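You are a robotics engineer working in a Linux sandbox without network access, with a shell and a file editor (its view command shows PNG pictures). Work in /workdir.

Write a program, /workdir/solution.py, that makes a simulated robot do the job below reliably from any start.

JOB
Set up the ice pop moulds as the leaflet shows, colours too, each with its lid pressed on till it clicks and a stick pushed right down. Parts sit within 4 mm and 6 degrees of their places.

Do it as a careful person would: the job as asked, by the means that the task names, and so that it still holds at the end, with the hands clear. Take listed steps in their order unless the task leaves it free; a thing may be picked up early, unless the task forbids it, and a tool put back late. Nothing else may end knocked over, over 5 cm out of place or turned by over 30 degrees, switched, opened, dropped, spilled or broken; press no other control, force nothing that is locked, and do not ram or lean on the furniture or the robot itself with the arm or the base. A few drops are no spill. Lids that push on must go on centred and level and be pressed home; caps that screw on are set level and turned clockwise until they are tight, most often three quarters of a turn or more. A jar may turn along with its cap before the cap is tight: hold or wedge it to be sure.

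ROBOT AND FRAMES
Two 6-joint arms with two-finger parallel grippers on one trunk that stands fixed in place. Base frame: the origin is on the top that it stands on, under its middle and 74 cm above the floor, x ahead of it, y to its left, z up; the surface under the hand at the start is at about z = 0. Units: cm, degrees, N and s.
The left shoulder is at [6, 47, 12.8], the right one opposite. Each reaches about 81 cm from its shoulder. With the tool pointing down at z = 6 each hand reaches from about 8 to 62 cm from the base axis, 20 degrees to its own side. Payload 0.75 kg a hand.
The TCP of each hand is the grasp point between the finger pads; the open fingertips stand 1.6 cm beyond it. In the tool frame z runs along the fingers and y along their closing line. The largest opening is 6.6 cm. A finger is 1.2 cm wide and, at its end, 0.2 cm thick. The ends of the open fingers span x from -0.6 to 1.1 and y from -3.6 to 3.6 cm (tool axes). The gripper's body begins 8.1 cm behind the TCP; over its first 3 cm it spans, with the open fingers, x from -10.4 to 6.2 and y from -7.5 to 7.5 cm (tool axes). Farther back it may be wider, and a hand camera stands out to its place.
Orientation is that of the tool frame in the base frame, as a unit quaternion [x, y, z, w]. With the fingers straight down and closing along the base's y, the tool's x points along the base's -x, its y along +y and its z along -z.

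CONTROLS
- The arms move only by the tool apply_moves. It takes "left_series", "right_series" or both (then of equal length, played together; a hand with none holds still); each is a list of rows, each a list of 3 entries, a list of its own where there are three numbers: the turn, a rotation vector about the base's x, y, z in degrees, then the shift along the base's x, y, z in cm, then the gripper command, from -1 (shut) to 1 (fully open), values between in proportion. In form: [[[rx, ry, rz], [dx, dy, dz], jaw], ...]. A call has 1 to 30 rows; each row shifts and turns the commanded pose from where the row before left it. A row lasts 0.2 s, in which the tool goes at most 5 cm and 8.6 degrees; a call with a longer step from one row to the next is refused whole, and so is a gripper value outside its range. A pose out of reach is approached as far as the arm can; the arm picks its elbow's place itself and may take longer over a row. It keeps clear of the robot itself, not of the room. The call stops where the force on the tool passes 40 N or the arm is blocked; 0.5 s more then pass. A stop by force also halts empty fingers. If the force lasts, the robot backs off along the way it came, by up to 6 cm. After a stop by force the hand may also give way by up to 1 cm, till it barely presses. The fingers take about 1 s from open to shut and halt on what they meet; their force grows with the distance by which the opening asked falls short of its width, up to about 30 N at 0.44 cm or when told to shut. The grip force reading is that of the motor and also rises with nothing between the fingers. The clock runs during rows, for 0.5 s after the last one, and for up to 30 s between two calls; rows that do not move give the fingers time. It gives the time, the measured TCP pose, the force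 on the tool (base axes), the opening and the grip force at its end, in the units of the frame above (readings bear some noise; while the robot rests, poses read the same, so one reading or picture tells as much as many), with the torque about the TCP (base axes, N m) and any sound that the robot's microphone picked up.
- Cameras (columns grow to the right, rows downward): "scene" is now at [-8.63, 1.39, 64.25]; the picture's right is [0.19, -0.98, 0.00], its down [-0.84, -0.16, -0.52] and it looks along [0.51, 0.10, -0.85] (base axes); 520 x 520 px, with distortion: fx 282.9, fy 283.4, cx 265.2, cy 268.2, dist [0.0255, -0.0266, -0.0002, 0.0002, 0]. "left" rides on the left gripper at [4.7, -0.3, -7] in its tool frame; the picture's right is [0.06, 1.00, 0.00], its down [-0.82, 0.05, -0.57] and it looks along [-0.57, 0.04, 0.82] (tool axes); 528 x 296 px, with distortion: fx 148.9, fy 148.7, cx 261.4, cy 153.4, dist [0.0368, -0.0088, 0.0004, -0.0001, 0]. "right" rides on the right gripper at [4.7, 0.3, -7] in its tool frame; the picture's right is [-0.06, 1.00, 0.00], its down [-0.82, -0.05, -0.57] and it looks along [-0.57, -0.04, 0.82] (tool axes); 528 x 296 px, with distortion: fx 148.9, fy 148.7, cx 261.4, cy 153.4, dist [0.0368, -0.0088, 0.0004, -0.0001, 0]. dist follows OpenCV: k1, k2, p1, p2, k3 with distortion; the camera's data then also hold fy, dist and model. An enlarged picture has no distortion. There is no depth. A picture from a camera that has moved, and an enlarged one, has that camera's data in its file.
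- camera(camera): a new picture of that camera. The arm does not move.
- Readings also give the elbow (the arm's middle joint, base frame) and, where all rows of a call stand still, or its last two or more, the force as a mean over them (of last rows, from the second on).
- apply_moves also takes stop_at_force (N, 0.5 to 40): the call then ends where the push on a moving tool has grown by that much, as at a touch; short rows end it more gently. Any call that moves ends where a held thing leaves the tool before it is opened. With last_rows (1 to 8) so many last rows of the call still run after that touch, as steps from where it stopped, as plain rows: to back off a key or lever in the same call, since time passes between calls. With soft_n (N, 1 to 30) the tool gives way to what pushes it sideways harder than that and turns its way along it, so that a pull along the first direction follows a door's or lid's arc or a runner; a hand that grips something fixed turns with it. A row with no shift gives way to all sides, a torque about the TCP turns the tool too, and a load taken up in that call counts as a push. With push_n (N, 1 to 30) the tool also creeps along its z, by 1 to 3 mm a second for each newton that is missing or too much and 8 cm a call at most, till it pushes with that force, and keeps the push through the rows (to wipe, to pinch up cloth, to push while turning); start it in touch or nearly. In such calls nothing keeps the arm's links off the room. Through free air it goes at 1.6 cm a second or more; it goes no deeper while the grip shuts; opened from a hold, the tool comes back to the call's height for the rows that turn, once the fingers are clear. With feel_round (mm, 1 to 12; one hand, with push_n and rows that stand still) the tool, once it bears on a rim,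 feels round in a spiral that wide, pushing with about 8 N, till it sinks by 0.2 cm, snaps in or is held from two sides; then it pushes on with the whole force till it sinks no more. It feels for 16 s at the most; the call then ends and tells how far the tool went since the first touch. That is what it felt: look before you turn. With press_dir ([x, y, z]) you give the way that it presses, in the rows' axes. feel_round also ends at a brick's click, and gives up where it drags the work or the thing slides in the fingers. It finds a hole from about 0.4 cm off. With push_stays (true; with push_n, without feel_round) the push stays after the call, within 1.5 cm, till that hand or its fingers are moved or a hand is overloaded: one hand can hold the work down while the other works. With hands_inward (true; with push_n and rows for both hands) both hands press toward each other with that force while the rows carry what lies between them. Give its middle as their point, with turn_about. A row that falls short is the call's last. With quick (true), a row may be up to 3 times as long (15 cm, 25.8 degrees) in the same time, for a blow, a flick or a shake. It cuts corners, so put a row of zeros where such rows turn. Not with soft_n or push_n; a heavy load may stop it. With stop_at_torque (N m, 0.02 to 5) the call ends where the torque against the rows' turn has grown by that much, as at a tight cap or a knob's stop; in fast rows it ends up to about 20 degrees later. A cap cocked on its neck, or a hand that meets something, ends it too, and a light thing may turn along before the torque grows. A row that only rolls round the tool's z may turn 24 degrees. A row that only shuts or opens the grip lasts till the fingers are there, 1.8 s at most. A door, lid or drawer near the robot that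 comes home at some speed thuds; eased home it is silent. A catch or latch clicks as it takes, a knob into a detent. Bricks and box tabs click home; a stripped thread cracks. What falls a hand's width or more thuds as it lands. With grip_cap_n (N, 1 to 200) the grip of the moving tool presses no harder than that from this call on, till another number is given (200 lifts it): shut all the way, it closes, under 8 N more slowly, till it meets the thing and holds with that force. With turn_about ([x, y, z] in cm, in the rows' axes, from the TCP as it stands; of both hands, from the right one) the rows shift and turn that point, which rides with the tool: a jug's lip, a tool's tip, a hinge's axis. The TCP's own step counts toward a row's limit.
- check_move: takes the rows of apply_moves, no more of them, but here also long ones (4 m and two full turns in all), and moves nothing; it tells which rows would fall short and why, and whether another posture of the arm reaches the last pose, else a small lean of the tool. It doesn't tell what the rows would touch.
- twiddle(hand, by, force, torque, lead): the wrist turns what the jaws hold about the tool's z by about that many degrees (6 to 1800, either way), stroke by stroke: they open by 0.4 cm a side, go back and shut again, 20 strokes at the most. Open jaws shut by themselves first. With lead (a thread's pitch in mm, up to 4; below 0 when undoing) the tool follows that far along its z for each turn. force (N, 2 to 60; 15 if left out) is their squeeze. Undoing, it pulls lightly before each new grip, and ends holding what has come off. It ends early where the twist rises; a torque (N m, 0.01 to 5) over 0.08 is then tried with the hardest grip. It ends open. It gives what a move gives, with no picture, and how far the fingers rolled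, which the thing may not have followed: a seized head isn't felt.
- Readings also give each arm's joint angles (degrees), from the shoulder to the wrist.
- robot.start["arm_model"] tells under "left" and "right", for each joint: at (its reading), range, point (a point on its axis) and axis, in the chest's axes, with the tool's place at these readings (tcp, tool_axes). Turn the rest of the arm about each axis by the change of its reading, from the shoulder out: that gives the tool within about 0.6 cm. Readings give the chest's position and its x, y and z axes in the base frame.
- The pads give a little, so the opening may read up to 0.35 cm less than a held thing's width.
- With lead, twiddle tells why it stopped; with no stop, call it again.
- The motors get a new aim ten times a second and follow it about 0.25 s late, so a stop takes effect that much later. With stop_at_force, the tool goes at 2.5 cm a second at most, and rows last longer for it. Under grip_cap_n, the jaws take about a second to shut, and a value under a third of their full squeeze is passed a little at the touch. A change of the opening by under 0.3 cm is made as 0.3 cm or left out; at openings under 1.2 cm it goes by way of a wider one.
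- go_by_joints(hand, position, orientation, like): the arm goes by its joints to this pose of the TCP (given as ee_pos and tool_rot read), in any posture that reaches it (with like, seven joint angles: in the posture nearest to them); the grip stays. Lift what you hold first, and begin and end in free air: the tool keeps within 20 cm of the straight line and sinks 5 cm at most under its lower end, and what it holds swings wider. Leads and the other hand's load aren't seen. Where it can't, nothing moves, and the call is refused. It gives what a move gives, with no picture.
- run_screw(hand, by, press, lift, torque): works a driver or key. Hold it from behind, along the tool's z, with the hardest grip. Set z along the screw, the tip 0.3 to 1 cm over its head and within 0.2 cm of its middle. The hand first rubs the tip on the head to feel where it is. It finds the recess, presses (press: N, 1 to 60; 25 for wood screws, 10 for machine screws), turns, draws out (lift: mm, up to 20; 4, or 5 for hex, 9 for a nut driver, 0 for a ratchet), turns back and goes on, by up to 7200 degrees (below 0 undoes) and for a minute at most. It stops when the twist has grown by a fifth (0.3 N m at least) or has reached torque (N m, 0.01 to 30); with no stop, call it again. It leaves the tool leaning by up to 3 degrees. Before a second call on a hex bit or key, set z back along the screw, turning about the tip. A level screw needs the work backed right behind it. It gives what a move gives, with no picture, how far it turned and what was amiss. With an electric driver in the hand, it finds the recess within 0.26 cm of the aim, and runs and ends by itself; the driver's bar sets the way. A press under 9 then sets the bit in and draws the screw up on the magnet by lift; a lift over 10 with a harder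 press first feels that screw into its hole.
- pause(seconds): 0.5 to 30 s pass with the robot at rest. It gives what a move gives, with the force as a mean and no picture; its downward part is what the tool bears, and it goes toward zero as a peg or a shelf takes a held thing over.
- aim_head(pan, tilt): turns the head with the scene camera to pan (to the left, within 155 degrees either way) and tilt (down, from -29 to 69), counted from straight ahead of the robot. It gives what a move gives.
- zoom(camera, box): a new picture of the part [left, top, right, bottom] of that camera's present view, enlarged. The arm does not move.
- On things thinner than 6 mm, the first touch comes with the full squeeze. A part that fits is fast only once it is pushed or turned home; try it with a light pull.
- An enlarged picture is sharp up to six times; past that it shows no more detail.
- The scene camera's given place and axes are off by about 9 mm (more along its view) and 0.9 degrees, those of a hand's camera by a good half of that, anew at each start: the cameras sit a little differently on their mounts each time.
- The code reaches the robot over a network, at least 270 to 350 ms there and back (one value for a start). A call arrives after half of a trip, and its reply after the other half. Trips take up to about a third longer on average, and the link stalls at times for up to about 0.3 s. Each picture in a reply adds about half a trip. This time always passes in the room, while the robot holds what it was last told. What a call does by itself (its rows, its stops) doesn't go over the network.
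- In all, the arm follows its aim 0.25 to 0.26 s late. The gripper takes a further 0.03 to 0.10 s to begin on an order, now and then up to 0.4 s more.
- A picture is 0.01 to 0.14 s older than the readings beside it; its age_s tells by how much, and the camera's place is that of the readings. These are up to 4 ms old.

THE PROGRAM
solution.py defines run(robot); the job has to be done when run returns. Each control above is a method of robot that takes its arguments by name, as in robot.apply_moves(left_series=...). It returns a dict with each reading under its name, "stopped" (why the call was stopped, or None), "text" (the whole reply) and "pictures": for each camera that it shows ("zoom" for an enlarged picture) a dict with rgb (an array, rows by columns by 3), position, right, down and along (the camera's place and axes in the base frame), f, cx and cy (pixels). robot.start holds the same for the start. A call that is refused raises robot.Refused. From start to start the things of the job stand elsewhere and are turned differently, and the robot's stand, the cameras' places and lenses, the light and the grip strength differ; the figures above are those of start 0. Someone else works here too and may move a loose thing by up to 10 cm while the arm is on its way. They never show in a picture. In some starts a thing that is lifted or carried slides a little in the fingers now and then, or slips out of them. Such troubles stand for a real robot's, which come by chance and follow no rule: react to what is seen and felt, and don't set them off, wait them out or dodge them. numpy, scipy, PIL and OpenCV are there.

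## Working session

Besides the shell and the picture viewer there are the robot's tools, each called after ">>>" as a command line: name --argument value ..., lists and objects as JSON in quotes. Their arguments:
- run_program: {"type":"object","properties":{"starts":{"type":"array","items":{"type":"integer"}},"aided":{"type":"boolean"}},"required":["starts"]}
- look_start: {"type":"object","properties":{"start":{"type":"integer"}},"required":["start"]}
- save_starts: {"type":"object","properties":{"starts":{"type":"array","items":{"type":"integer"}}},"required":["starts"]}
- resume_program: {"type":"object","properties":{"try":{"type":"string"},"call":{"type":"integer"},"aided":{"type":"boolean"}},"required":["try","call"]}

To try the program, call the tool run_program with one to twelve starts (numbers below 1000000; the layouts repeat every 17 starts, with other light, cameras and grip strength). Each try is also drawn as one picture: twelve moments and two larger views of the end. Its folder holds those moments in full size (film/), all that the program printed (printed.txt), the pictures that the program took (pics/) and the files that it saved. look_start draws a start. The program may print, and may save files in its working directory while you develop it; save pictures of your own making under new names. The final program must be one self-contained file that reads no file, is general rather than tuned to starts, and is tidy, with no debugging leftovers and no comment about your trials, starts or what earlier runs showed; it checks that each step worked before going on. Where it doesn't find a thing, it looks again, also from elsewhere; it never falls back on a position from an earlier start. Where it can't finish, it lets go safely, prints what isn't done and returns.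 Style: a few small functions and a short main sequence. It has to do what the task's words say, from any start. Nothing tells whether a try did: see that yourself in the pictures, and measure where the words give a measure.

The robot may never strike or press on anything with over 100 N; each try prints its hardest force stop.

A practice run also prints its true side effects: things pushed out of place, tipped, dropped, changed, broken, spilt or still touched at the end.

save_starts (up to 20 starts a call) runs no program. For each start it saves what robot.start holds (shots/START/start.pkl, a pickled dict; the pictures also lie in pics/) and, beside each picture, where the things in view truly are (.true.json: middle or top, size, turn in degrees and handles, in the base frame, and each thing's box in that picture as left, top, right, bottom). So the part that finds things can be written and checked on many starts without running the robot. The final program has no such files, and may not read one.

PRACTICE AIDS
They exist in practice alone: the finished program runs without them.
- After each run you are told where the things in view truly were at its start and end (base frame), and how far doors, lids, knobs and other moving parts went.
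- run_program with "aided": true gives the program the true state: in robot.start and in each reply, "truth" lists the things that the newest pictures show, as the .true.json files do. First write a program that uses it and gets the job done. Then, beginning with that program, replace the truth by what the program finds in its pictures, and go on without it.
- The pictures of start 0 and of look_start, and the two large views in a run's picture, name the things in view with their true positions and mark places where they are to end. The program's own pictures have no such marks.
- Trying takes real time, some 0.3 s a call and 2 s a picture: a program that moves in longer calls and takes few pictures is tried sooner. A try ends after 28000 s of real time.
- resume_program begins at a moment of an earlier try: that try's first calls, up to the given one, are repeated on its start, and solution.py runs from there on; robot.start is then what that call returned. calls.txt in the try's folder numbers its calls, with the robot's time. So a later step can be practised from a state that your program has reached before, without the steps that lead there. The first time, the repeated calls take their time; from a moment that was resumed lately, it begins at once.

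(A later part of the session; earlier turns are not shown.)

```bash
cd /workdir; cat src/d_*.py src/e_*.py
```

```text
# ---------------------------------------------------------------- the table and what is on it

STOCK = [("holder", "blue", 1), ("leaflet", "white", 1), ("stand", "steel", 1), *[("mould", c, 2) for c in COLOURS],
         ("row", "wood", 1), ("stick", "wood", 6), ("lid", "white", 6)]
FLAT = [1, 1, 0.05, 0, 0, 6]


class Cell:
    """The robot's link, its latest readings, and the parts that are known."""

    def __init__(self, robot):
        self.robot, self.readings, self.parts, self.heard = robot, robot.start, [], ""
        self.gains = {name: white_balance(p) for name, p in robot.start["pictures"].items()}
        self.scene_error, self.overview, self.tried = np.eye(4), None, []
        self.mishaps = Trouble, robot.Refused, ValueError, cv2.error  # the last two: a picture that allows no fit
        self.arms = [Arm(self, "left"), Arm(self, "right")]
        self.fixtures = [Part("pole", "black", np.eye(4))]
        self.fixtures += [Part("foot", "black", shift(*arm.shoulder[:2])) for arm in self.arms]

    def all(self, kind, placed=None):
        return [p for p in self.parts if p.kind == kind and placed in (None, bool(p.seat))]

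    def count(self, kind, colour):
        return sum(p.colour == colour for p in self.all(kind))

    def one(self, kind):
        if not self.all(kind):
            raise Trouble(f"the {kind} is not to be seen")
        return self.all(kind)[0]

    def assembly(self):
        return [p for p in self.parts if p.seat or p.kind == "stand"]

    def add(self, part, seat=None):
        self.forget(part)
        self.parts.append(part)
        part.seat, part.depth = seat, seat.depth if seat else 0
        if seat and part.kind == "lid":
            seat.support.shape = SHAPES["covered"]

    def forget(self, part):
        self.parts = [p for p in self.parts if p is not part]

    def picture(self, camera):
        return View(self.robot.camera(camera=camera)["pictures"][camera], self.gains[camera], camera)

    def scene(self):
        self.overview = self.picture("scene")
        self.overview.T = self.overview.T @ self.scene_error
        return self.overview

    def zoom(self, whole, points, margin=6):
        """An enlarged picture of the points, from where the whole one was taken."""
        u = whole.pixels(points)
        low, high = np.maximum(u.min(0) - margin, 0), np.minimum(u.max(0) + margin, whole.size)
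        half = whole.size / 2 * np.clip(((high - low) / whole.size).max(), 1 / 6, 1)
        middle = np.clip((low + high) / 2, half, whole.size - half)
        reply = self.robot.zoom(camera=whole.camera, box=[int(v) for v in np.r_[middle - half, middle + half]])
        view = View(reply["pictures"]["zoom"], self.gains[whole.camera], whole.camera)
        view.T = whole.T
        return view


def centred(part, middle):
    return part.at(shift(*middle - part.middle) @ part.T)


def resting(kind, colour, middle):
    """A part that stands on the table with its middle at the point, turned in all ways."""
    angles = range(-150, -29, 6) if kind == "leaflet" else range(0, 180, 15 if kind in ("mould", "lid") else 6)
    return [centred(Part(kind, colour, turn("z", angle)), middle) for angle in angles]


def match(view, guesses, radius, sigma, others):
    """The guess that, shifted by up to the radius in pixels, fits the picture best; None if none fits."""
    best, most, reaches = None, 30, (14, 9, 5, 3, 3)
    scores, pixels = scan(view, guesses, radius, others)
    order = np.argsort(-scores)[:3 + len(guesses) // 10]
    guesses = [centred(guesses[i], view.ground(pixels[i], guesses[i].middle[2])) for i in order]
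    if guesses[0].kind == "row":  # it also fits fairly well one stick farther along
        guesses, reaches = [p.at(p.T @ shift(x)) for p in guesses for x in (0, -PITCH, PITCH)], (14, 9, 9)
    for guess in guesses:
        found = fit([view], [guess], shift(*guess.T[:3, 3]), sigma, reaches, others)
        if found.share > 0.55 and found.count * found.share > most:
            best, most = guess.at(found.motion @ guess.T), found.count * found.share
            best.view = view
    return best


def identify(cell, whole, kind, colour, pixel, size, sigma=FLAT):
    """The part, standing on the table, that a patch of its colour in the whole picture shows; or None."""
    guesses = resting(kind, colour, whole.ground(pixel, SHAPES[kind].middle[2]))
    view = cell.zoom(whole, corners(*guesses, margin=PITCH * (kind == "row")))
    return match(view, guesses, 0.4 * size * view.focal[0] / whole.focal[0], sigma, cell.parts)


def evidence(whole, kind, colour):
    """How much each pixel looks like a part of that kind, from 0 to 1."""
    rgb = cv2.GaussianBlur(whole.rgb, (3, 3), 0.6)
    like = likeness(rgb, colour)
    if colour == "white":
        like *= whole.rgb.min(2) > 95
    if colour == "wood":  # thin, and lighter than the table's grain
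        lighter = cv2.morphologyEx(np.log(rgb[..., 1] + 8), cv2.MORPH_TOPHAT, np.ones((11, 11)))
        like = np.sqrt(like) * ramp(lighter, 0, 0.4)
    if kind in ("row", "leaflet"):
        like = cv2.morphologyEx(like, cv2.MORPH_OPEN, np.ones((2, 2)))
        like = cv2.morphologyEx(like, cv2.MORPH_CLOSE, np.ones((13, 13) if kind == "row" else (5, 5)))
    return like


def on_table(cell, point):
    """Whether the point lies over the table and off the robot."""
    x, y, _ = point
    return -4 < x < 95 and abs(y) < 75 and np.hypot(x, y) > 7.5 and distances(point[None], cell.fixtures, False)[0] > 1


def patches(cell, whole, kind, colour, like):
    """The patches that no known part explains and that may show one of that kind, the likeliest first."""
    mask = (like > 0.5) & (1 - cv2.dilate(explained(whole, cell.parts, colour), np.ones((5, 5))))
    ranked = []
    for pixel, extent in blobs(mask if kind == "stick" else cv2.morphologyEx(mask, cv2.MORPH_OPEN, None), 14):
        point = whole.ground(pixel, min(SHAPES[kind].middle[2], 8))
        size = max(extent[2:]) * norm(point - whole.T[:3, 3]) / whole.focal[0] / (1.7 * SHAPES[kind].radius)
        if on_table(cell, point) and 0.3 < size < 2.6:
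            left, top, width, height = extent
            far = sum(ramp(norm(point - handled.middle), 12, 40) for _, handled, _ in cell.tried[-1:])
            strength = like[top:top + height, left:left + width].max()
            ranked.append((abs(np.log(size)) + far - 3 * strength, pixel, extent))
    return [item[1:] for item in sorted(ranked, key=lambda item: item[0])]


def search(cell, whole, kind, colour, number, recognise):
    """Looks for parts of a kind among the patches of their colour, till there are enough."""
    like = evidence(whole, kind, colour)
    for _ in range(number - cell.count(kind, colour) + 4):
        found = patches(cell, whole, kind, colour, like)
        if not found or cell.count(kind, colour) >= number:
            return
        pixel, (left, top, width, height) = found[0]
        part = recognise(cell, whole, kind, colour, pixel, max(width, height))
        if part:
            cell.parts.append(part)
        else:
            like[top:top + height, left:left + width] = 0


def missing(cell):
    stock = [entry for entry in STOCK if entry[0] != ("row" if cell.all("rack") else "stick")]
    return [(kind, colour, number) for kind, colour, number in stock if cell.count(kind, colour) < number]


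def still_there(cell, part, least=0.45):
    """Whether the scene camera shows the part where it is thought to be, as far as it can see that place."""
    view = cell.zoom(cell.overview, corners(part, margin=1.5))
    found = fit([view], [part], part.T, [0.4, 0.4, 0.1, 1, 1, 3], (14, 9, 5, 4), cell.parts)
    print("   still there", part, round(found.share, 2), found.visible)  #D
    return found.share > least or found.visible < 30


def follow_group(cell, mark, group, swing):
    """Moves parts that belong together to where the scene camera shows their mark, if that has been moved."""
    view = cell.zoom(cell.overview, corners(mark, margin=8))
    guesses = [mark.at(mark.T @ turn("z", angle)) for angle in range(-swing, swing + 1, 6)]
    radius = 11 * view.focal[0] / norm(mark.middle - view.T[:3, 3])
    found = match(view, guesses, radius, FLAT, [p for p in cell.parts if p not in group])
    print("   group", mark, found and untwist(inv(mark.T) @ found.T))  #D
    if found and norm(corners(found) - corners(mark), axis=1).max() > 0.7:
        motion = upright(found.T @ inv(mark.T))
        for part in group:
            part.T = motion @ part.T


def racked(cell):
    """The sticks that stand in the rack."""
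    return [p for p in cell.all("stick", False) if not p.astray]


def unpack_row(cell):
    """Replaces the row, once it is found, by the rack and the single sticks."""
    for row in cell.all("row"):
        cell.parts.remove(row)
        cell.parts += [Part("rack", "brown", row.T)]
        cell.parts += [Part("stick", "wood", row.T @ shift(x, 0, RACK_FLOOR)) for x in RACK_SLOTS]


def level(cell, whole):
    """Corrects the height and tilt of the scene camera so that the parts that it shows stand on the table."""
    parts = [p for p in cell.parts if p.kind in ("holder", "stand", "mould", "lid")]
    fits = [fit([p.view], [p], p.T, [4, 4, 4, 4, 4, 6], (7, 4, 3, 3), cell.parts) for p in parts]
    seen = [(f.motion @ p.T, inv(np.linalg.cholesky(f.spread[2:5, 2:5]))) for p, f in zip(parts, fits)]

    def corrected(x):
        return whole.T @ inv(cell.scene_error) @ twist(x) @ inv(whole.T)

    def misfits(x):
        moved = [(corrected(x) @ T, weight) for T, weight in seen]
        return np.concatenate([x / 0.7] + [3 * weight @ untwist(inv(upright(T)) @ T)[2:5] for T, weight in moved])

    x = least_squares(misfits, np.zeros(6), loss="soft_l1").x
    pixels = [whole.pixels(p.middle) for p in cell.parts]
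    whole.T, cell.scene_error = corrected(x) @ whole.T, twist(x)
    for part, pixel in zip(cell.parts, pixels):
        part.T, part.view.T = upright(part.T), whole.T
        part.T[:3, 3] += whole.ground(pixel, part.middle[2]) - part.middle
        reaches = (9, 9) if part.kind == "row" else (9, 5, 3)
        part.T = upright(fit([part.view], [part], part.T, FLAT, reaches, cell.parts).motion @ part.T)


def survey(cell):
    """Finds the parts in the picture of the scene camera."""
    whole = cell.scene()
    for sigma in ([1, 1, 1.2, 0.7, 0.7, 6], FLAT):
        for entry in missing(cell):
            search(cell, whole, *entry, functools.partial(identify, sigma=sigma))
        level(cell, whole)
    unpack_row(cell)


# ---------------------------------------------------------------- the arms

UPPER, BEND, FORE, HAND = 30.594, 11.31, 30.0, 19.97
LIMITS = np.array([[-172, -100, 5, -172, 12, -172], [172, 68, 145, 172, 124, 172]])
FRICTION = np.array([0.22, 0.38, 0.25, 0.06, 0.06, 0.18])
ERRORS = np.array([2, 0.7, 0.7, 4, 4, 4] + [0.7] * 3 + [0.35] * 3 + [1.2, 1.2, 0.3, 0.15, 0.15, 1])
PARKED = np.array([160, -25, 110, 0, 95, 60])


class Trouble(Exception):
    """A step did not work."""


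def sag(q):
    """How far the aim has to lie off the joint angles to bear the arm's weight."""
    upper, fore = np.sin(np.radians([q[1] + BEND, q[1] + q[2]]))
    return np.array([0, -1.1 * (upper + 0.6 * fore), -0.35 * fore, 0, 0, 0])


def between(a, b, step):
    return list(np.linspace(a, b, int(abs(b - a).max() / step) + 2)[1:])


class Arm:
    """Joint angles q are meant as read; errors holds what the joints, the camera and the foot are off by."""

    def __init__(self, cell, name):
        self.cell, self.name, self.side = cell, name, 1 if name == "right" else -1
        self.shoulder = np.add(cell.readings["arm_model"][name]["point"][1], cell.readings["chest position"])
        self.lens = View(cell.readings["pictures"][name], 1, name)
        self.mount = inv(self.read()) @ self.lens.T
        self.errors, self.play, self.opening = np.zeros(18), np.zeros(6), 6.6
        self.aim = self.q + sag(self.q)
        self.fingers, self.seen_from = np.eye(4), self.q
        self.held = self.grasp = self.grip = None

    def reading(self, name):
        return np.array(self.cell.readings[f"{self.name}_{name}"])

    def read(self):
        return pose(Rotation.from_quat(self.reading("tool_rot")).as_matrix(), self.reading("ee_pos"))

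    @property
    def q(self):
        return self.angles(self.read())

    @property
    def parked(self):
        return abs(self.q - PARKED).max() < 6

    def links(self, q):
        """The frames of the shoulder, elbow, wrist and tool of a faultless arm."""
        shoulder = shift(*self.shoulder) @ turn("z", self.side * q[0]) @ turn("y", q[1] + BEND)
        elbow = shoulder @ shift(z=UPPER) @ turn("y", q[2] - BEND)
        wrist = elbow @ shift(z=FORE) @ turn("z", self.side * q[3]) @ turn("y", q[4])
        return shoulder, elbow, wrist, wrist @ shift(z=HAND) @ turn("z", self.side * q[5])

    def angles(self, T, spare=0.01):
        """The inverse of links; a pose is drawn in toward the shoulder till the arm has that much length to spare."""
        x, y, z = T[:3, 3] - HAND * T[:3, 2] - self.shoulder
        out = min(np.hypot(x, y), np.sqrt(max((UPPER + FORE - spare) ** 2 - z * z, 0)))
        d2, waist = out * out + z * z, np.degrees(np.arctan2(y, x))
        elbow = np.arccos(np.clip((d2 - UPPER ** 2 - FORE ** 2) / (2 * UPPER * FORE), -1, 1))
        upper = np.arctan2(out, z) - np.arctan2(FORE * np.sin(elbow), UPPER + FORE * np.cos(elbow))
        upper, elbow = np.degrees([upper, elbow])
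        M = inv(turn("z", waist) @ turn("y", upper + elbow)) @ T
        roll, pitch, spin = np.degrees([np.arctan2(M[1, 2], M[0, 2]), np.arccos(np.clip(M[2, 2], -1, 1)),
                                        np.arctan2(M[2, 1], -M[2, 0])])
        return np.array([self.side * waist, upper - BEND, elbow + BEND, self.side * roll, pitch, self.side * spin])

    def tool(self, q=None):
        """Where the fingers truly are."""
        return twist(self.errors[12:]) @ self.links((self.q if q is None else q) + self.errors[:6])[3] @ self.fingers

    def eye(self, q=None):
        return self.tool(q) @ inv(self.fingers) @ self.mount @ twist(self.errors[6:12])

    def solve(self, T, spare=0.45):
        return self.angles(inv(twist(self.errors[12:])) @ T @ inv(self.fingers), spare) - self.errors[:6]

    def reaches(self, T):
        q = self.solve(T, 0.01)
        return q[2] > BEND + 15 and (q > LIMITS[0]).all() and (q < LIMITS[1]).all()

    def rows(self, path):
        """Rows for a path of joint angles, each joint's aim leading by its friction."""
        rows, last = [], self.aim - sag(self.aim) - self.play
        for q in path:
            self.play = np.clip(self.play + 10 * (q - last), -FRICTION, FRICTION)
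            A, B = self.links(self.aim)[3], self.links(q + sag(q) + self.play)[3]
            spin, step = untwist(B @ inv(A))[3:], B[:3, 3] - A[:3, 3]
            n = int(max(norm(spin) / 8, norm(step) / 4.5)) + 1
            rows += [[list(spin / n), list(step / n), self.opening / 3.3 - 1]] * n
            last, self.aim = q, q + sag(q) + self.play
        return rows

    def play_rows(self, rows, **options):
        """Plays the rows; tells why the arm stopped, if it did."""
        for i in range(0, len(rows), 30):
            reply = self.cell.robot.apply_moves(**{self.name + "_series": rows[i:i + 30]}, **options)
            self.cell.readings = reply
            self.cell.heard += reply.get("heard") or ""
            if reply["stopped"] or "out of reach" in reply["text"]:
                break
        self.aim = self.q + sag(self.q) + self.play
        if self.held:
            self.held.T = self.tool() @ self.grip
            if not self.grips(self.grasp.width) or "left the tool" in (reply["stopped"] or ""):
                self.cell.forget(self.held)
                lost, self.held = self.held, None
                raise Trouble(f"the {lost} has slipped out of the fingers")
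        return reply["stopped"]

    def follow(self, path):
        stopped = self.play_rows(self.rows(path))
        if stopped or gap(self.tool(), self.tool(path[-1]))[0] > 5:
            raise Trouble(f"the {self.name} arm did not get through: {stopped or 'it fell short'}")

    def feel(self, T, force, step):
        """Goes straight to T; tells whether nothing was in the way."""
        return not self.play_rows(self.rows(self.line(T, step)), stop_at_force=force)

    def advance(self, T, force, step):
        """Like feel; but as friction also stops the arm, it goes on for as long as it gets nearer."""
        left = np.inf
        while not self.feel(T, force, step):
            left, before = gap(self.tool(), T)[0], left
            if left > before - 0.3:
                return False
        return True

    def press(self, force, rows=6):
        self.play_rows([self.still()] * rows, push_n=force, press_dir=[0, 0, -1])

    def feel_round(self, force, width):
        self.play_rows([self.still()] * 3, push_n=force, press_dir=[0, 0, -1], feel_round=width)

    def ease(self):
        """Takes back a push."""
        self.press(1, 9)

    def move(self, goal):
        self.follow(self.line(goal, 0.7))
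        self.settle(goal, 0.7)

    def rise(self, height):
        self.move(shift(z=height) @ self.tool())

    def take(self, part, grasp, pose_in_tool):
        """Notes how the part lies in the fingers, which centre and square it."""
        slack = untwist(pose_in_tool @ grasp.T) * [1, 0, 1, 0, 1, 0]
        self.held, self.grasp, self.grip = part, grasp, twist(slack) @ inv(grasp.T)

    def still(self):
        return [[0, 0, 0], [0, 0, 0], self.opening / 3.3 - 1]

    def line(self, T, step=1.0):
        """The joint angles along the straight way to T."""
        start = self.tool()
        x = untwist(inv(start) @ T)
        n = int(max(norm(x[:3]), norm(x[3:]) / 4) / step) + 1
        return [self.solve(start @ twist(x * (i + 1) / n)) for i in range(n)]

    def settle(self, T, within=0.07):
        """Makes up for what the soft joints fall short of T by."""
        for _ in range(5):
            distance, angle = gap(self.tool(), T)
            if distance < within and angle < 6 * within:
                break
            self.follow(self.line(T))

    def jaws(self, opening, **options):
        self.opening = min(opening, 6.6)
        self.play_rows([self.still()] * 3, **options)
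        return self.reading("grip_width")

    def grips(self, width):
        """Whether there is something of that width between the shut fingers."""
        return max(width - 0.4, 0.04) < self.reading("grip_width") < width + 0.2

    @property
    def other(self):
        return next(arm for arm in self.cell.arms if arm is not self)

    def look(self, points=None):
        """A picture from the hand, enlarged to the points if there are any."""
        self.lens.T = self.eye()
        view = self.cell.picture(self.name) if points is None else self.cell.zoom(self.lens, points)
        self.seen_from = self.angles(view.read @ inv(self.mount))
        view.T = self.eye(self.seen_from)
        return view
```

```bash
cd /workdir; cat src/f_*.py src/g_*.py
```

```text
# ---------------------------------------------------------------- room to move

def balls(arm, q, opening):
    """Centres and radii of balls that fill the hand and the forearm; the fingers come first."""
    y, signs = opening / 2, itertools.product((-1, 1), repeat=2)
    rods = [[(0.45 * i, j * (y + 0.25), 1.35, 0.25), (1.2 * i, j * (y + 1.9), -6, 1.9)] for i, j in signs]
    rods += [[(0, -5.2, -10, 2.9), (0, 5.2, -10, 2.9)], [(0, 0, -11, 3), (-7.3, 0, -11, 3.7)],
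             [(2, 0, -9.5, 1.5), (*arm.mount[:3, 3] + [0.3, 0, -0.4], 1.7)], [(0, 0, -12, 3.2), (0, 0, -HAND, 4.5)]]
    _, elbow, wrist, tool = arm.links(q + arm.errors[:6])
    rods.append([(0, 0, -HAND, 5), (*put(inv(tool), elbow[:3, 3]), 4)])
    spheres = np.concatenate([np.linspace(*rod, 7) for rod in rods])
    return put(arm.tool(q), spheres[:, :3]), spheres[:, 3]


def distances(points, obstacles, table=True):
    """How far each point is from the nearest obstacle or the table."""
    nearest = points[:, 2] if table else np.inf
    for part in obstacles:
        local, boxes = put(inv(part.T @ part.shape.frame), points), part.shape.boxes[:, :, None]
        beyond = np.maximum(boxes[:, 0] - local, local - boxes[:, 1])
        nearest = np.minimum(nearest, (norm(np.maximum(beyond, 0), axis=2) + np.minimum(beyond.max(2), 0)).min(0))
    return nearest


def apart(first, second):
    """The least room between two sets of balls."""
    return (norm(first[0][:, None] - second[0], axis=2) - first[1][:, None] - second[1]).min()


def clearance(cell, arm, path, ignore=(), opening=None, finger_bonus=0.0):
    """The least room round the arm at each posture of the path."""
    centres, radii = zip(*[balls(arm, q, opening or arm.opening) for q in path])
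    obstacles = [p for p in cell.parts + cell.fixtures if p not in ignore and p is not arm.held]
    room = distances(np.concatenate(centres), obstacles).reshape(len(path), -1) - radii
    room[:, :28] += finger_bonus
    return room.min(1)


def load_clearance(cell, arm, path):
    """The least room round the held part along the path."""
    if not arm.held:
        return np.full(len(path), np.inf)
    low, high = arm.held.shape.corners.min(0), arm.held.shape.corners.max(0)
    grid = np.stack(np.meshgrid(*[np.linspace(a, b, int((b - a) / 3) + 2) for a, b in zip(low, high)]), -1)
    points = np.concatenate([put(arm.tool(q) @ arm.grip, grid.reshape(-1, 3)) for q in path])
    obstacles = [p for p in cell.parts + cell.fixtures if p is not arm.held]
    return distances(points, obstacles).reshape(len(path), -1).min(1)


def raised(arm, q, height, out):
    """The posture in which the hand and its load are over the height, and no farther out than given."""
    T = arm.tool(q)
    low = min(T[2, 3] - 2, put(T @ arm.grip, arm.held.shape.corners)[:, 2].min() if arm.held else np.inf)
    radial = (T[:3, 3] - arm.shoulder)[:2]
    inward = -unit(radial) * max(norm(radial) - out, 0)
    return np.clip(arm.solve(shift(*inward, max(height - low, 0)) @ T, 1.2), *LIMITS)


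def leeway(cell, arm, path):
    """By how much the arm and its load keep clearer of everything than is asked along the path, and the least room."""
    room = np.minimum(clearance(cell, arm, path), load_clearance(cell, arm, path))
    if not arm.other.parked:
        other = balls(arm.other, arm.other.q, arm.other.reading("grip_width"))
        room = np.minimum(room, [apart(balls(arm, q, arm.opening), other) for q in path])
    places = np.array([arm.tool(q)[:3, 3] for q in path])
    asked = np.minimum(*[room[end] - 0.2 + 0.3 * norm(places - places[end], axis=1) for end in (0, -1)])
    return (room - np.minimum(asked, 3)).min(), room.min()


def travel(cell, arm, goal):
    """Takes the arm to the joint angles by the lowest and shortest clear way; the other arm is parked if it is idle."""
    if goal is not PARKED and not arm.other.held:
        park(cell, arm.other)
    start, options = arm.q, []
    for height, out in itertools.product((0, 11, 16, 22, 30), (90, 44, 32)):
        stops = [start, raised(arm, start, height, 90), raised(arm, start, height, out),
                 raised(arm, goal, height, out), raised(arm, goal, height, 90), goal]
        path = [q for a, b in zip(stops, stops[1:]) if abs(a - b).max() > 0.01 for q in between(a, b, 3)] or [goal]
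        options.append((*leeway(cell, arm, path), path))
        if options[-1][0] >= 0:
            break
    _, least, path = max(options, key=lambda option: option[0])
    if least < -0.3:
        raise Trouble("no clear way for the arm")
    arm.follow(path[:-1][::2] + [goal])


def park(cell, arm):
    """Takes the arm out of the way; a load stays over the table."""
    if not arm.parked:
        travel(cell, arm, np.r_[10, PARKED[1:]] if arm.held else PARKED)


def pointing(position, yaw, lean=0):
    """A tool pose: fingers down, leaning toward the yaw, with the camera on the near and lower side."""
    return shift(*position) @ turn("z", yaw) @ turn("y", 180 - lean)


# ---------------------------------------------------------------- first look and calibration

# how far out from the shoulder, at what turn of the waist, and the hand's own turn and lean
CALIBRATION_TOUR = [(40, 55, 0, 0), (40, 55, 60, 0), (44, 50, 0, 30), (44, 50, -55, 20), (40, 45, -70, -15),
                    (28, 35, 0, -15), (28, 50, 70, 15), (34, 65, 20, 25), (44, 65, -30, 0)]
SEARCH_TOUR = [(*stop, 0, -10) for stop in [(35, 60), (48, 50), (40, 20), (35, 100), (32, -20), (30, -65)]]


def clear_view(cell):
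    """Swings both arms out of the picture, drawn in and high over what is not known yet."""
    for arm in cell.arms:
        folded = np.r_[arm.q[0], PARKED[1:]]
        arm.follow(between(arm.q, folded, 5) + between(folded, PARKED, 6))


def tour(cell, arm, stops, height):
    """Takes the open hand to one stop after the other, and gives its picture from each."""
    for out, waist, yaw, lean in stops:
        place = put(shift(*arm.shoulder[:2]) @ turn("z", arm.side * waist), [out, 0, height])
        goal = arm.solve(pointing(place, arm.side * (waist + yaw), lean))
        if clearance(cell, arm, [goal]).min() > 4:
            arm.opening = 6.6
            travel(cell, arm, goal)
            yield arm.look()


def locate_eye(cell, arm, view, spread):
    """The hand camera's pose and its weight, from the parts that it sees; None where they do not fit."""
    marks = [p for p in cell.parts if p.kind in ("holder", "mould", "lid")]
    guesses = np.random.default_rng(0).normal(size=(25 if spread else 4, 6)) * [0, 0, 0, 4, 4, 3] * (spread or 0.5)
    expected = view.T
    for guess in [np.zeros(6), *guesses]:
        view.T = expected @ twist(guess)
        found = fit([view], marks, view.T, [1.5, 1.5, 1.5, 4, 4, 4], (20, 12, 7, 4, 3), cell.parts)
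        if found.share > 0.7 and found.count > 120:
            view.T = inv(found.motion) @ view.T
            return view.T, inv(np.linalg.cholesky(found.spread + np.diag([0.05] * 3 + [0.1] * 3) ** 2))


def calibrate(cell, arm):
    """Finds the arm's errors by looking at the parts from several postures."""
    sightings, views = [], []

    def misfits(errors):
        arm.errors = errors
        return np.concatenate([errors / ERRORS] + [weight @ untwist(inv(T) @ arm.eye(q)) for q, T, weight in sightings])

    for view in tour(cell, arm, CALIBRATION_TOUR, 19):
        views.append(view)
        seen = locate_eye(cell, arm, view, not sightings)
        if seen:
            sightings.append((arm.seen_from, *seen))
            arm.errors = least_squares(misfits, arm.errors, loss="soft_l1").x
    print(arm.name, len(sightings), arm.errors, misfits(arm.errors)[18:].std())  #D
    if len(sightings) < 5:
        raise Trouble(f"the {arm.name} hand's camera does not make out the parts")
    view, fingers = views[0], Part("fingers", "black", arm.tool())
    view.T, view.rgb = arm.eye(), 0.6 * np.median([v.rgb for v in views], axis=0)
    track([view], [fingers], [0.3, 0.3, 0.3, 0.2, 0.2, 0.2])
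    arm.fingers = shift(*put(inv(arm.tool()), fingers.T[:3, 3]))
    print("   fingers", arm.fingers[:3, 3])  #D


# ---------------------------------------------------------------- choosing a grasp and a route

Hold = collections.namedtuple("Hold", "height widths spare force lean swing")
HOLDS = {"holder": Hold(0.8, (0.8,), 2.7, 200, 15, 4), "mould": Hold(MOULD - 1.7, (2.6, 4.5), 1.6, 12, 0, 4),
         "lid": Hold(1.35, (1.3, 2.2), 1.6, 200, 0, 1.5), "stick": Hold(STICK - 2.3, (0.2, 1.0), 1.6, 200, 0, 2.5)}
CLASPS = {"holder": [], "mould": [(0, 2.26, 2.2, 0.7), (90, 4.17, 2.2, 0.7)],  # turn, width, height, depth
          "lid": [(90, 4.86, PLUG + 0.1, 0.7), (0, 2.98, PLUG + 0.1, 0.4)],
          "stick": [(way, width, height, 0) for height in (5.2, 2.5, 1) for way, width in ((90, 1.0), (0, 0.2))]}
SEATS = {"holder": ("stand", [shift(z=SHOULDER)], 1.1),  # support, places on it, depth
         "mould": ("holder", [shift(*slot, FLOOR - SHOULDER) for slot in SLOTS], 4.6),
         "lid": ("mould", [shift(z=6.6)], 0.6), "stick": ("lid", [shift(z=-6.25)], 8.4)}
HALF_TURNS = [np.eye(4), turn("z", 180)]
Grasp = collections.namedtuple("Grasp", "T width cost")
Plan = collections.namedtuple("Plan", "cost arm part grasp seat clasp meeting step", defaults=[None] * 7)


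class Seat(collections.namedtuple("Seat", "support offset depth")):
    """A place at an offset from its support, or on the table, and how far a part goes down into it."""

    @property
    def T(self):
        return self.support.T @ self.offset if self.support else self.offset

    def moved(self, T):
        return self._replace(offset=self.offset @ T)


def seats(cell, kind):
    """The seats that the assembly has for parts of a kind by now."""
    support, offsets, depth = SEATS[kind]
    return [Seat(part, offset, depth) for part in cell.assembly() if part.kind == support for offset in offsets]


def occupant(cell, kind, seat):
    return next((p for p in cell.all(kind, True) if norm(p.T[:3, 3] - seat.T[:3, 3]) < 2), None)


def grasps(kind):
    """The tool's poses in the part's frame by which it can be brought to a seat, the best first."""
    hold, found = HOLDS[kind], []
    offsets = (0, -1.8) if kind == "holder" else (0,)
    leans = range(-45, 46 if kind == "stick" else 61, 5)  # beyond these the hand's camera misses the seat
    for (across, width), yaw, lean, x in itertools.product(enumerate(hold.widths), (0, 180), leans, offsets):
        sine = np.sin(np.radians(lean))
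        T = turn("z", yaw + 90 * across) @ pointing((x + 0.7 * sine, 0, hold.height + 0.7 * abs(sine)), 0, lean)
        hiding = max(-lean, 0) / 15  # leaning back, the fingers hide the part
        found.append(Grasp(T @ shift(z=-TIP), width, across - x + ((lean - hold.lean) / 25) ** 2 + hiding))
    return sorted(found, key=lambda grasp: grasp.cost)


def clasps(part):
    """The tool's poses in a fallen part's frame by which it can be picked up, to be passed to the other hand."""
    found, ways = [], enumerate(CLASPS[part.kind])
    for (i, (way, width, height, depth)), yaw, lean in itertools.product(ways, (0, 180), range(0, 360, 15)):
        T = turn("z", yaw + way) @ pointing((0, 0, height), 0, lean) @ shift(z=depth - TIP)
        if T[2, 2] > -0.3:
            found.append(Grasp(T, width, 0.4 * i + 6 * (1 + (part.T @ T)[2, 2])))
    return found


def grasp_pose(part, grasp):
    """The tool's pose for taking the part, with the fingertips no lower than the table."""
    T = part.T @ grasp.T
    tips = put(T, list(itertools.product((-0.6, 0.6), (-grasp.width / 2, grasp.width / 2), [TIP])))
    return shift(z=max(0, 0.1 - tips[:, 2].min())) @ T


def awkwardness(cell, arm, part, T, opening, rise):
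    """The cost of a tool pose that is reached from straight above; infinite where it will not do."""
    ends = [T, shift(z=rise) @ T]
    if abs(T[2, 1]) > 0.45 or T[2, 2] > -0.45 or not all(arm.reaches(end) for end in ends):
        return np.inf
    path = [arm.solve(end) for end in ends]
    room = clearance(cell, arm, path, [part], opening, 0.45).min()
    margin = min(np.minimum(q - LIMITS[0], LIMITS[1] - q).min() for q in path)
    stretch = ramp(min(q[2] for q in path), 45, 25)
    return np.inf if room < 0.4 else 1.5 * ramp(room, 1.0, 0.4) + ramp(margin, 12, 0) + stretch


def opening_for(part, grasp):
    return grasp.width + HOLDS[part.kind].spare


def lift_of(part):
    return max(4, part.depth + 2)


def cost_of_taking(cell, arm, part, grasp):
    """Parts and grasps that have been tried already count against it."""
    cost = grasp.cost + sum((p is part) + (a is arm and gap(g.T, grasp.T)[1] < 12) for a, p, g in cell.tried)
    return cost + awkwardness(cell, arm, part, grasp_pose(part, grasp), opening_for(part, grasp), lift_of(part))


def cost_of_leaving(cell, arm, seat, grasp):
    return awkwardness(cell, arm, None, seat.T @ grasp.T, grasp.width + 1.4, seat.depth + 2)


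def plan(cell, parts, seat, limit=np.inf):
    """The cheapest arm, part, grasp and way round that bring one of the parts to the seat."""
    best = Plan(limit)
    for grasp, arm, flip in itertools.product(grasps(parts[0].kind), cell.arms, HALF_TURNS):
        if grasp.cost >= best.cost:
            break
        leaving = cost_of_leaving(cell, arm, seat.moved(flip), grasp)
        for part in parts if grasp.cost + leaving < best.cost else ():
            cost = leaving + cost_of_taking(cell, arm, part, grasp)
            if cost < best.cost:
                best = Plan(cost, arm, part, grasp, seat.moved(flip))
    return best if best.arm else Plan(np.inf)


def free_spots(cell, part):
    """Seats on the table with room for the part and a hand, those that suit both arms first."""
    points = np.mgrid[12:50:3, -36:37:3, 9:10].reshape(3, -1).T.astype(float)
    others = [p for p in cell.parts + cell.fixtures if p is not part]
    radius = norm(part.shape.corners[:, :2], axis=1).max()
    room = distances(points * [1, 1, 0] + [0, 0, 1], others, table=False) - radius
    far = np.max([norm(points - arm.shoulder, axis=1) for arm in cell.arms], axis=0)
    order = np.argsort(far - 2 * np.minimum(room, 5))
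    return [Seat(None, shift(*points[i, :2]) @ turn("z", 90), 0) for i in order if room[i] > 1.5][:12]


def stopovers(cell, part, seat):
    """Where the part can be left on its way to the seat, to be taken anew."""
    if part.kind != "stick":
        return free_spots(cell, part)
    return [s for s in seats(cell, "stick") if s.support is not seat.support and not occupant(cell, "stick", s)]


def route(cell, parts, seat):
    """The first leg of the best way to the seat for one of the standing parts."""
    best, extra = plan(cell, parts, seat), 3 if parts[0].kind == "stick" else 2
    for stop in stopovers(cell, parts[0], seat):
        second = plan(cell, [Part(parts[0].kind, parts[0].colour, stop.T)], seat, best.cost - extra)
        first = plan(cell, parts, stop, best.cost - extra - second.cost) if second.arm else second
        if first.arm:
            best = first._replace(cost=first.cost + second.cost + extra)
    return best


def meeting(cell, taker, part, grasp, clasp):
    """The part's pose at which the other hand best holds it out to the taker, if there is any."""
    giver, hands, a, b = taker.other, (clasp.T, grasp.T), clasp.T[:3, 2], grasp.T[:3, 2]
    level = Rotation.align_vectors([[0, giver.side, 0], [0, 0, -1]], [unit(a - b), a + b + 1e-3], [100, 1])[0]
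    options, slants = [], (-25, 0, 25)
    for x, y, yaw, tilt, spin in itertools.product((20, 32, 44), (-16, 0, 16), slants, slants, range(0, 360, 30)):
        T = shift(x, y, 24) @ turn("z", yaw) @ turn("x", tilt) @ turn("y", spin) @ pose(level.as_matrix())
        T = T @ shift(*-part.shape.middle)
        postures = np.array([arm.solve(T @ hand) for arm, hand in zip((giver, taker), hands)])
        margin = np.minimum(postures - LIMITS[0] - [0, 0, 30, 0, 12, 0], LIMITS[1] - postures).min()
        if margin > 8:
            options.append((abs(postures[:, 3]).max() / 4 - min(margin, 25), T, postures))
    for _, T, (q, r) in sorted(options, key=lambda option: option[0])[:30]:
        room = min(clearance(cell, giver, [q], [part])[0], clearance(cell, taker, [r], [part])[0])
        if room > 4 and apart(balls(giver, q, clasp.width), balls(taker, r, opening_for(part, grasp))) > 0.2:
            return T


def relay(cell, part, seat):
    """A leg in which one hand picks up a fallen part and passes it to the other, the right way up."""
    picks = [(cost_of_taking(cell, arm, part, clasp), arm, clasp) for arm in cell.arms for clasp in clasps(part)]
    picks = sorted((pick for pick in picks if pick[0] < np.inf), key=lambda pick: pick[0])[:12]
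    for (_, giver, clasp), width in itertools.product(picks, HOLDS[part.kind].widths):
        ways = [(grasp, stop.moved(flip)) for stop in [seat] + stopovers(cell, part, seat)
                for grasp in grasps(part.kind) for flip in HALF_TURNS if grasp.cost < 2.7 and grasp.width == width]
        open_ways = (way for way in ways if cost_of_leaving(cell, giver.other, way[1], way[0]) < 1.6)
        for grasp, stop in itertools.islice(open_ways, 4):
            T = meeting(cell, giver.other, part, grasp, clasp)
            if T is not None:
                return Plan(0, giver.other, part, grasp, stop, clasp, T)
    return Plan(np.inf)


def way_out(cell, part):
    """A leg in which shut fingers, pressed on a fallen part, draw it to where there is more room for a hand."""
    others = [p for p in cell.parts + cell.fixtures if p is not part]
    top, options = np.r_[part.middle[:2], corners(part)[:, 2].max()], []
    shoved = part.kind == "stick"  # it clings to the table, so the fingers start behind it
    for step in (put(turn("z", angle), [7, 0, 0]) for angle in range(0, 360, 30) if top[2] < 5):
        room = [distances(corners(part) + k * step, others, table=False).min() for k in (0, 0.3, 0.6, 1)]
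        if min(room) > min(room[0] - 0.2, 0.5) and shoved * abs(step @ part.T[:3, 2]) < 4:
            options.append((0.4 * norm(top + step - [28, 0, 0]) - min(room[-1], 6), step))
    for _, step in sorted(options, key=lambda option: option[0]):
        best = Plan(np.inf)
        for arm, yaw, lean in itertools.product(cell.arms, range(0, 360, 20), range(-30, 61, 15)):
            T = pointing(top - 0.25 * shoved * step, yaw, lean) @ shift(z=-TIP)
            cost = abs(lean) / 20 + sum(awkwardness(cell, arm, part, shift(*k * step) @ T, 0.1, 4) for k in (0, 0.5, 1))
            if cost < best.cost:
                best = Plan(cost, arm, part, Grasp(inv(part.T) @ T, 0, 0), step=step)
        if best.arm:
            return best
    return Plan(np.inf)


def rescue(cell, part, seat):
    """The first leg for a part that is astray."""
    leg = route(cell, [part], seat) if part.stands else Plan(np.inf)
    leg = leg if leg.arm else relay(cell, part, seat)
    if not leg.arm and part.kind == "stick" and not part.stands:  # its two ends are alike
        part.T = part.T @ shift(z=STICK) @ turn("x", 180)
        leg = relay(cell, part, seat)
    return leg if leg.arm else way_out(cell, part)


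def next_leg(cell, parts, seat):
    """Parts that are astray go first, as they may be in the way."""
    standing = [p for p in parts if not p.astray]
    for leg in (rescue(cell, p, seat) for p in parts if p.astray):
        if leg.arm:
            return leg
    leg = route(cell, standing, seat) if standing else Plan(np.inf)
    if not leg.arm:
        raise Trouble(f"no hand can bring a {parts[0]} to its place")
    return leg
```

```bash
cd /workdir; cat src/h_*.py
```

```text
# ---------------------------------------------------------------- taking and letting go

def regard(cell, arm, views=None):
    """Measures how the held part lies in the fingers; tells whether the pictures show it."""
    part = arm.held
    views = views or [arm.look(corners(part, margin=0.5))]
    tool = arm.tool(arm.seen_from)
    arm.take(part, arm.grasp, arm.grip)
    part.T = tool @ arm.grip
    seen = track(views, [part], [0.3, 0.1, 0.3, 1.3, HOLDS[part.kind].swing, 1], cell.parts, tool)
    seen = seen or track(views, [part], [0.6, 0.15, 0.6, 2, 10, 2], cell.parts, tool, 0.7)
    arm.grip = inv(tool) @ part.T
    return seen


def doubts(arm, part):
    """How far the part may be from where it is thought to be, at a first look and at a second."""
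    if part is arm.other.held:
        return [0.6, 0.6, 0.6, 4, 4, 4], [0.2, 0.2, 0.2, 1.5, 1.5, 1.5]
    if part.astray:
        return [0.3, 0.3, 0.2, 1.5, 1.5, 2], [0.15, 0.15, 0.1, 1, 1, 1]
    if part.kind == "stick":
        return [0.3, 0.3, 0.05, 1.5, 1.5, 2], [0.1, 0.1, 0.05, 0.7, 0.7, 1]
    return [0.6, 0.6, 0.2, 0.5, 0.5, 5], [0.2, 0.2, 0.1, 0.5, 0.5, 2]


def approach(cell, arm, part, grasp):
    """Brings the open fingers round the part, looking at it on the way; tells whether they have got there."""
    def before(distance, aside=0):
        goal = grasp_pose(part, grasp)
        up = part.T[:3, 2] if part is arm.other.held else np.array([0, 0, 1])
        back = goal[:3, 2] / (goal[:3, 2] @ up) if goal[:3, 0] @ up > 0 else up
        return shift(*distance * back) @ goal @ shift(y=aside)

    edge_on = grasp.width < 0.5
    for distance, aside, sigma in zip((4.5, 2.9), (5, 3.5), doubts(arm, part)):
        travel(cell, arm, arm.solve(before(distance, aside * edge_on)))
        view = arm.look(corners(part, margin=3 * sigma[0]))
        if not track([view], [part], sigma, cell.parts, shift(*part.T[:3, 3] if part.stands else part.middle), 0.6):
            return False
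    if edge_on:
        arm.settle(before(3.2), 0.2)
    if not arm.advance(before(0.7), 6, 0.5) and gap(arm.tool(), before(0))[0] > 1.1:
        return False
    arm.settle(before(0), 0.15)
    return gap(arm.tool(), before(0))[0] < 0.5


def pick(cell, arm, part, grasp):
    """Takes the part from where it is, or from the other hand."""
    giver = arm.other
    cell.tried.append((arm, part, grasp))
    arm.opening = opening_for(part, grasp)
    if approach(cell, arm, part, grasp):
        flat = part.kind == "stick" and not part.stands and not giver.held
        if flat and not arm.feel(arm.tool() @ shift(z=0.7), 3, 0.15):
            arm.ease()
        arm.jaws(0, grip_cap_n=HOLDS[part.kind].force)
    print("   width", arm.reading("grip_width"), arm.reading("force"), untwist(inv(part.T @ grasp.T) @ arm.tool()))  #D
    if arm.opening or not arm.grips(grasp.width):
        cell.forget(part)
        raise Trouble(f"the fingers did not get hold of the {part}")
    arm.take(part, grasp, inv(arm.tool()) @ part.T)
    part.home = None if giver.held or part.astray or part.kind == "stick" else part.T
    if giver.held:
        release(giver)
        giver.move(giver.tool() @ shift(z=-5))
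        park(cell, giver)
    else:
        arm.rise(lift_of(part))
    part.seat, part.astray, part.depth = None, False, 0


def drag(cell, arm, part, grasp, step):
    """Draws the part over the table; it has to be found anew after that."""
    cell.tried.append((arm, part, grasp))
    arm.opening = 0
    if approach(cell, arm, part, grasp):
        arm.press(3)
        arm.play_rows(arm.rows(arm.line(shift(*step) @ arm.tool(), 0.4)), push_n=3, press_dir=[0, 0, -1])
        arm.ease()
    cell.forget(part)
    arm.rise(3)
    raise Trouble(f"the {part} lay where no hand could get round it")


def release(arm):
    arm.held = None
    arm.jaws(arm.reading("grip_width") + 1.4)


def set_down(cell, arm, spot):
    part = arm.held
    travel(cell, arm, arm.solve(shift(z=3) @ spot @ inv(arm.grip)))
    regard(cell, arm)
    arm.follow(arm.line(shift(z=1.5) @ spot @ inv(arm.grip)))
    arm.feel(shift(z=0.2) @ spot @ inv(arm.grip), 4, 0.3)
    arm.press(2)
    arm.ease()
    release(arm)
    if part.kind == "stick" or not part.stands:
        cell.forget(part)
    part.T = upright(part.T)
    arm.rise(4)


# ---------------------------------------------------------------- seating a part

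def register(cell, view, seat):
    """Fits the assembly to a picture of the surroundings of the seat; tells whether that shows it."""
    parts = [p for p in cell.assembly() if p.seat is not seat]
    return track([view], parts, [0.3, 0.3, 0.15, 0.2, 0.2, 0.8], cell.parts, seat.T, 0.45)


def follow_assembly(cell):
    """Finds the stand again, and what is on it, with the arms out of the picture."""
    for arm in cell.arms:
        park(cell, arm)
    cell.scene()
    for mark in cell.all("holder", True) or cell.all("stand"):
        follow_group(cell, mark, cell.assembly(), 42)


def surroundings(seat):
    return put(seat.T, list(itertools.product((-4.5, 4.5), (-4.5, 4.5), [seat.depth])))


def side_view(cell, part, support):
    """An enlarged picture from the scene camera, lined up with the support; none if it does not show both."""
    view, mark = cell.zoom(cell.overview, corners(part, support, margin=1.5)), support.at(support.T)
    if not track([view], [mark], [0.2, 0.2, 0, 0, 0, 0], [p for p in cell.parts if p is not support], least=0.7):
        return []
    view.T = support.T @ inv(mark.T) @ view.T
    found = fit([view], [part], part.T, [0.3, 0.3, 0.3, 2, 2, 0], (20, 10, 4), cell.parts)
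    print("   side", round(found.share, 2), round(found.count))  #D
    return [view] if found.share > 0.6 and found.count > 30 else []


def compare(cell, arm, seat):
    """Measures the held part and its seat, in the same pictures as far as can be; tells whether the seat shows."""
    part = arm.held
    views = [arm.look(corners(part, margin=0.5) if part.kind == "holder" else np.r_[surroundings(seat), corners(part)])]
    if part.kind != "holder" and not register(cell, views[0], seat):
        return False
    if part.kind == "stick":
        track(views, [seat.support], [0.1, 0.1, 0.03, 0.3, 0.3, 1], cell.parts)
        regard(cell, arm, views + side_view(cell, part, seat.support))
    elif part.kind != "mould" and not regard(cell, arm, views):
        raise Trouble(f"the {part} is not in the fingers as it was")
    return True


def over(arm, seat, height):
    """The tool's pose in which the held part is at a height over its seat."""
    return shift(z=height) @ seat.T @ inv(arm.grip)


def offside(part, seat):
    return untwist(inv(seat.T) @ part.T)


def line_up(cell, arm, seat):
    """Brings the held part just over its seat; tells whether the seat is there."""
    if arm.held.kind == "mould":  # it mirrors the holder, so it is measured beside it
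        beside = np.copysign(10, put(inv(seat.support.T), arm.shoulder)[1]) - seat.offset[1, 3]
        travel(cell, arm, arm.solve(shift(*beside * seat.support.T[:3, 1]) @ over(arm, seat, seat.depth + 4.5)))
        if not regard(cell, arm):
            raise Trouble(f"the {arm.held} is not in the fingers as it was")
    travel(cell, arm, arm.solve(over(arm, seat, seat.depth + 2)))
    for height in (1.1, 0.5):
        if not compare(cell, arm, seat):
            return False
        arm.follow(arm.line(over(arm, seat, seat.depth + height), 0.4))
    for _ in range(3):
        if norm(offside(arm.held, seat)[:2]) > 0.13:
            arm.follow(arm.line(over(arm, seat, seat.depth + 0.4), 0.4))
    print("   over", offside(arm.held, seat))  #D
    return True


def slide_in(cell, arm, seat):
    """Lowers a mould or a stick, gently at first, and presses it down; tells whether it has gone in."""
    part = arm.held
    steps = [(seat.depth - 1.5, 4, 0.2)] + [(h, 9, 0.5) for h in np.arange(0.3, seat.depth - 2, 2)[::-1]]
    for height, force, step in steps:
        free = arm.feel(over(arm, seat, height), force, step) or offside(part, seat)[2] < 0.6
        free = free or arm.feel(over(arm, seat, height), force, step)
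        print("   down", height, free, offside(part, seat), arm.reading("force"))  #D
        if not free and offside(part, seat)[2] > seat.depth - 1:
            return False
    for force in (2, 6) if part.kind == "mould" else (10, 22):
        arm.press(force, 8)
        if offside(part, seat)[2] < 0.25:
            break
    arm.ease()
    print("   home", offside(part, seat))  #D
    return offside(part, seat)[2] < 2


def drop_on_pins(cell, arm, seat):
    arm.feel(over(arm, seat, 0.3), 5, 0.2)
    if offside(arm.held, seat)[2] > 0.55:
        arm.feel_round(6, 6)
    arm.press(3)
    arm.ease()
    print("   home", offside(arm.held, seat))  #D
    return abs(offside(arm.held, seat)[2]) < 0.55


def snap_on(cell, arm, seat):
    """Sets a lid into its mould, aiming off by what the hand strays on the way down, and presses it till it clicks."""
    cell.heard, aim = "", seat
    for _ in range(5):
        arm.follow(arm.line(over(arm, aim, 0.05), 0.2))
        miss = offside(arm.held, seat)
        print("   feel", miss, arm.reading("force"))  #D
        if miss[2] < 0.45:
            break
        aim = aim.moved(shift(*-miss[:2]))
        arm.follow(arm.line(over(arm, aim, seat.depth + 0.6), 0.4))
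    else:
        return False
    for force in (8, 14, 20, 25, 30, 30):
        arm.press(force)
        print("   press", force, offside(arm.held, seat), arm.reading("force"), cell.heard)  #D
        if "snap" in cell.heard or offside(arm.held, seat)[2] > 0.45:
            break
    arm.ease()
    return "snap" in cell.heard


def inspect(cell, arm, part, seat):
    """Whether the part that was let go sits in its seat."""
    if part.kind == "stick":
        travel(cell, arm, max((arm.solve(arm.tool() @ shift(y=y)) for y in (-4, 4)), key=lambda q: q[2]))
    view = arm.look(None if part.kind == "holder" else np.r_[surroundings(seat), corners(part)])
    if part.kind != "holder" and not register(cell, view, seat):
        return False
    part.T = seat.T
    seen = track([view], [part], [0.2, 0.2, 0.4 if part.kind == "stick" else 0.1, 1, 1, 2], cell.parts, least=0.65)
    seen = seen or track([view], [part], [0.5, 0.5, 0.6, 4, 4, 4], cell.parts)
    error, askew = offside(part, seat), 2.5 if part.kind == "holder" else 5
    print("   inspect", seen, error)  #D
    if part.kind == "lid":  # its click has been heard
        error *= seen and norm(error[:3]) < 0.5
    elif not seen or error[2] > 0.33 or norm(error[:2]) > 1.2 or norm(error[3:]) > askew:
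        return False
    part.T = seat.T @ upright(twist(error))
    if part.kind == "holder":
        seat.support.T = part.T @ inv(seat.offset)
    return True


def seat_part(cell, arm, seat):
    part = arm.held
    put_in = {"holder": drop_on_pins, "mould": slide_in, "lid": snap_on, "stick": slide_in}[part.kind]
    for nudge in [(0, 0), (0, 0), (0.2, 0), (-0.2, 0), (0, 0.15), (0, -0.15)]:
        found = line_up(cell, arm, seat.moved(shift(*nudge)))
        if found and put_in(cell, arm, seat.moved(shift(*nudge))):
            break
        arm.rise(seat.depth + 2.5 - offside(part, seat)[2])
        if not found or part.kind == "holder":
            follow_assembly(cell)
    else:
        raise Trouble(f"the {part} does not go into its place")
    release(arm)
    cell.forget(part)
    if part.kind == "lid":
        cell.add(part, seat)
    arm.rise(4)
    if not inspect(cell, arm, part, seat):
        raise Trouble(f"the {part} does not sit in its place")
    cell.add(part, seat)


def carry(cell, leg):
    """Moves a part as planned."""
    print("plan", leg.part, leg.arm.name, round(leg.cost, 2), leg.grasp.width, round(leg.grasp.cost, 2), leg.seat and leg.seat.support)  #D
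    if leg.step is not None:
        drag(cell, leg.arm, leg.part, leg.grasp, leg.step)
    if leg.clasp:
        giver = leg.arm.other
        print("   clasp", leg.clasp.width, leg.clasp.cost, giver.solve(leg.meeting @ leg.clasp.T), leg.arm.solve(leg.meeting @ leg.grasp.T))  #D
        pick(cell, giver, leg.part, leg.clasp)
        travel(cell, giver, giver.solve(leg.meeting @ leg.clasp.T))
        regard(cell, giver)
    pick(cell, leg.arm, leg.part, leg.grasp)
    if leg.part.kind == "holder" and not still_there(cell, cell.one("stand")):
        follow_assembly(cell)
    if leg.seat.support:
        seat_part(cell, leg.arm, leg.seat)
    else:
        set_down(cell, leg.arm, leg.seat.T)
```

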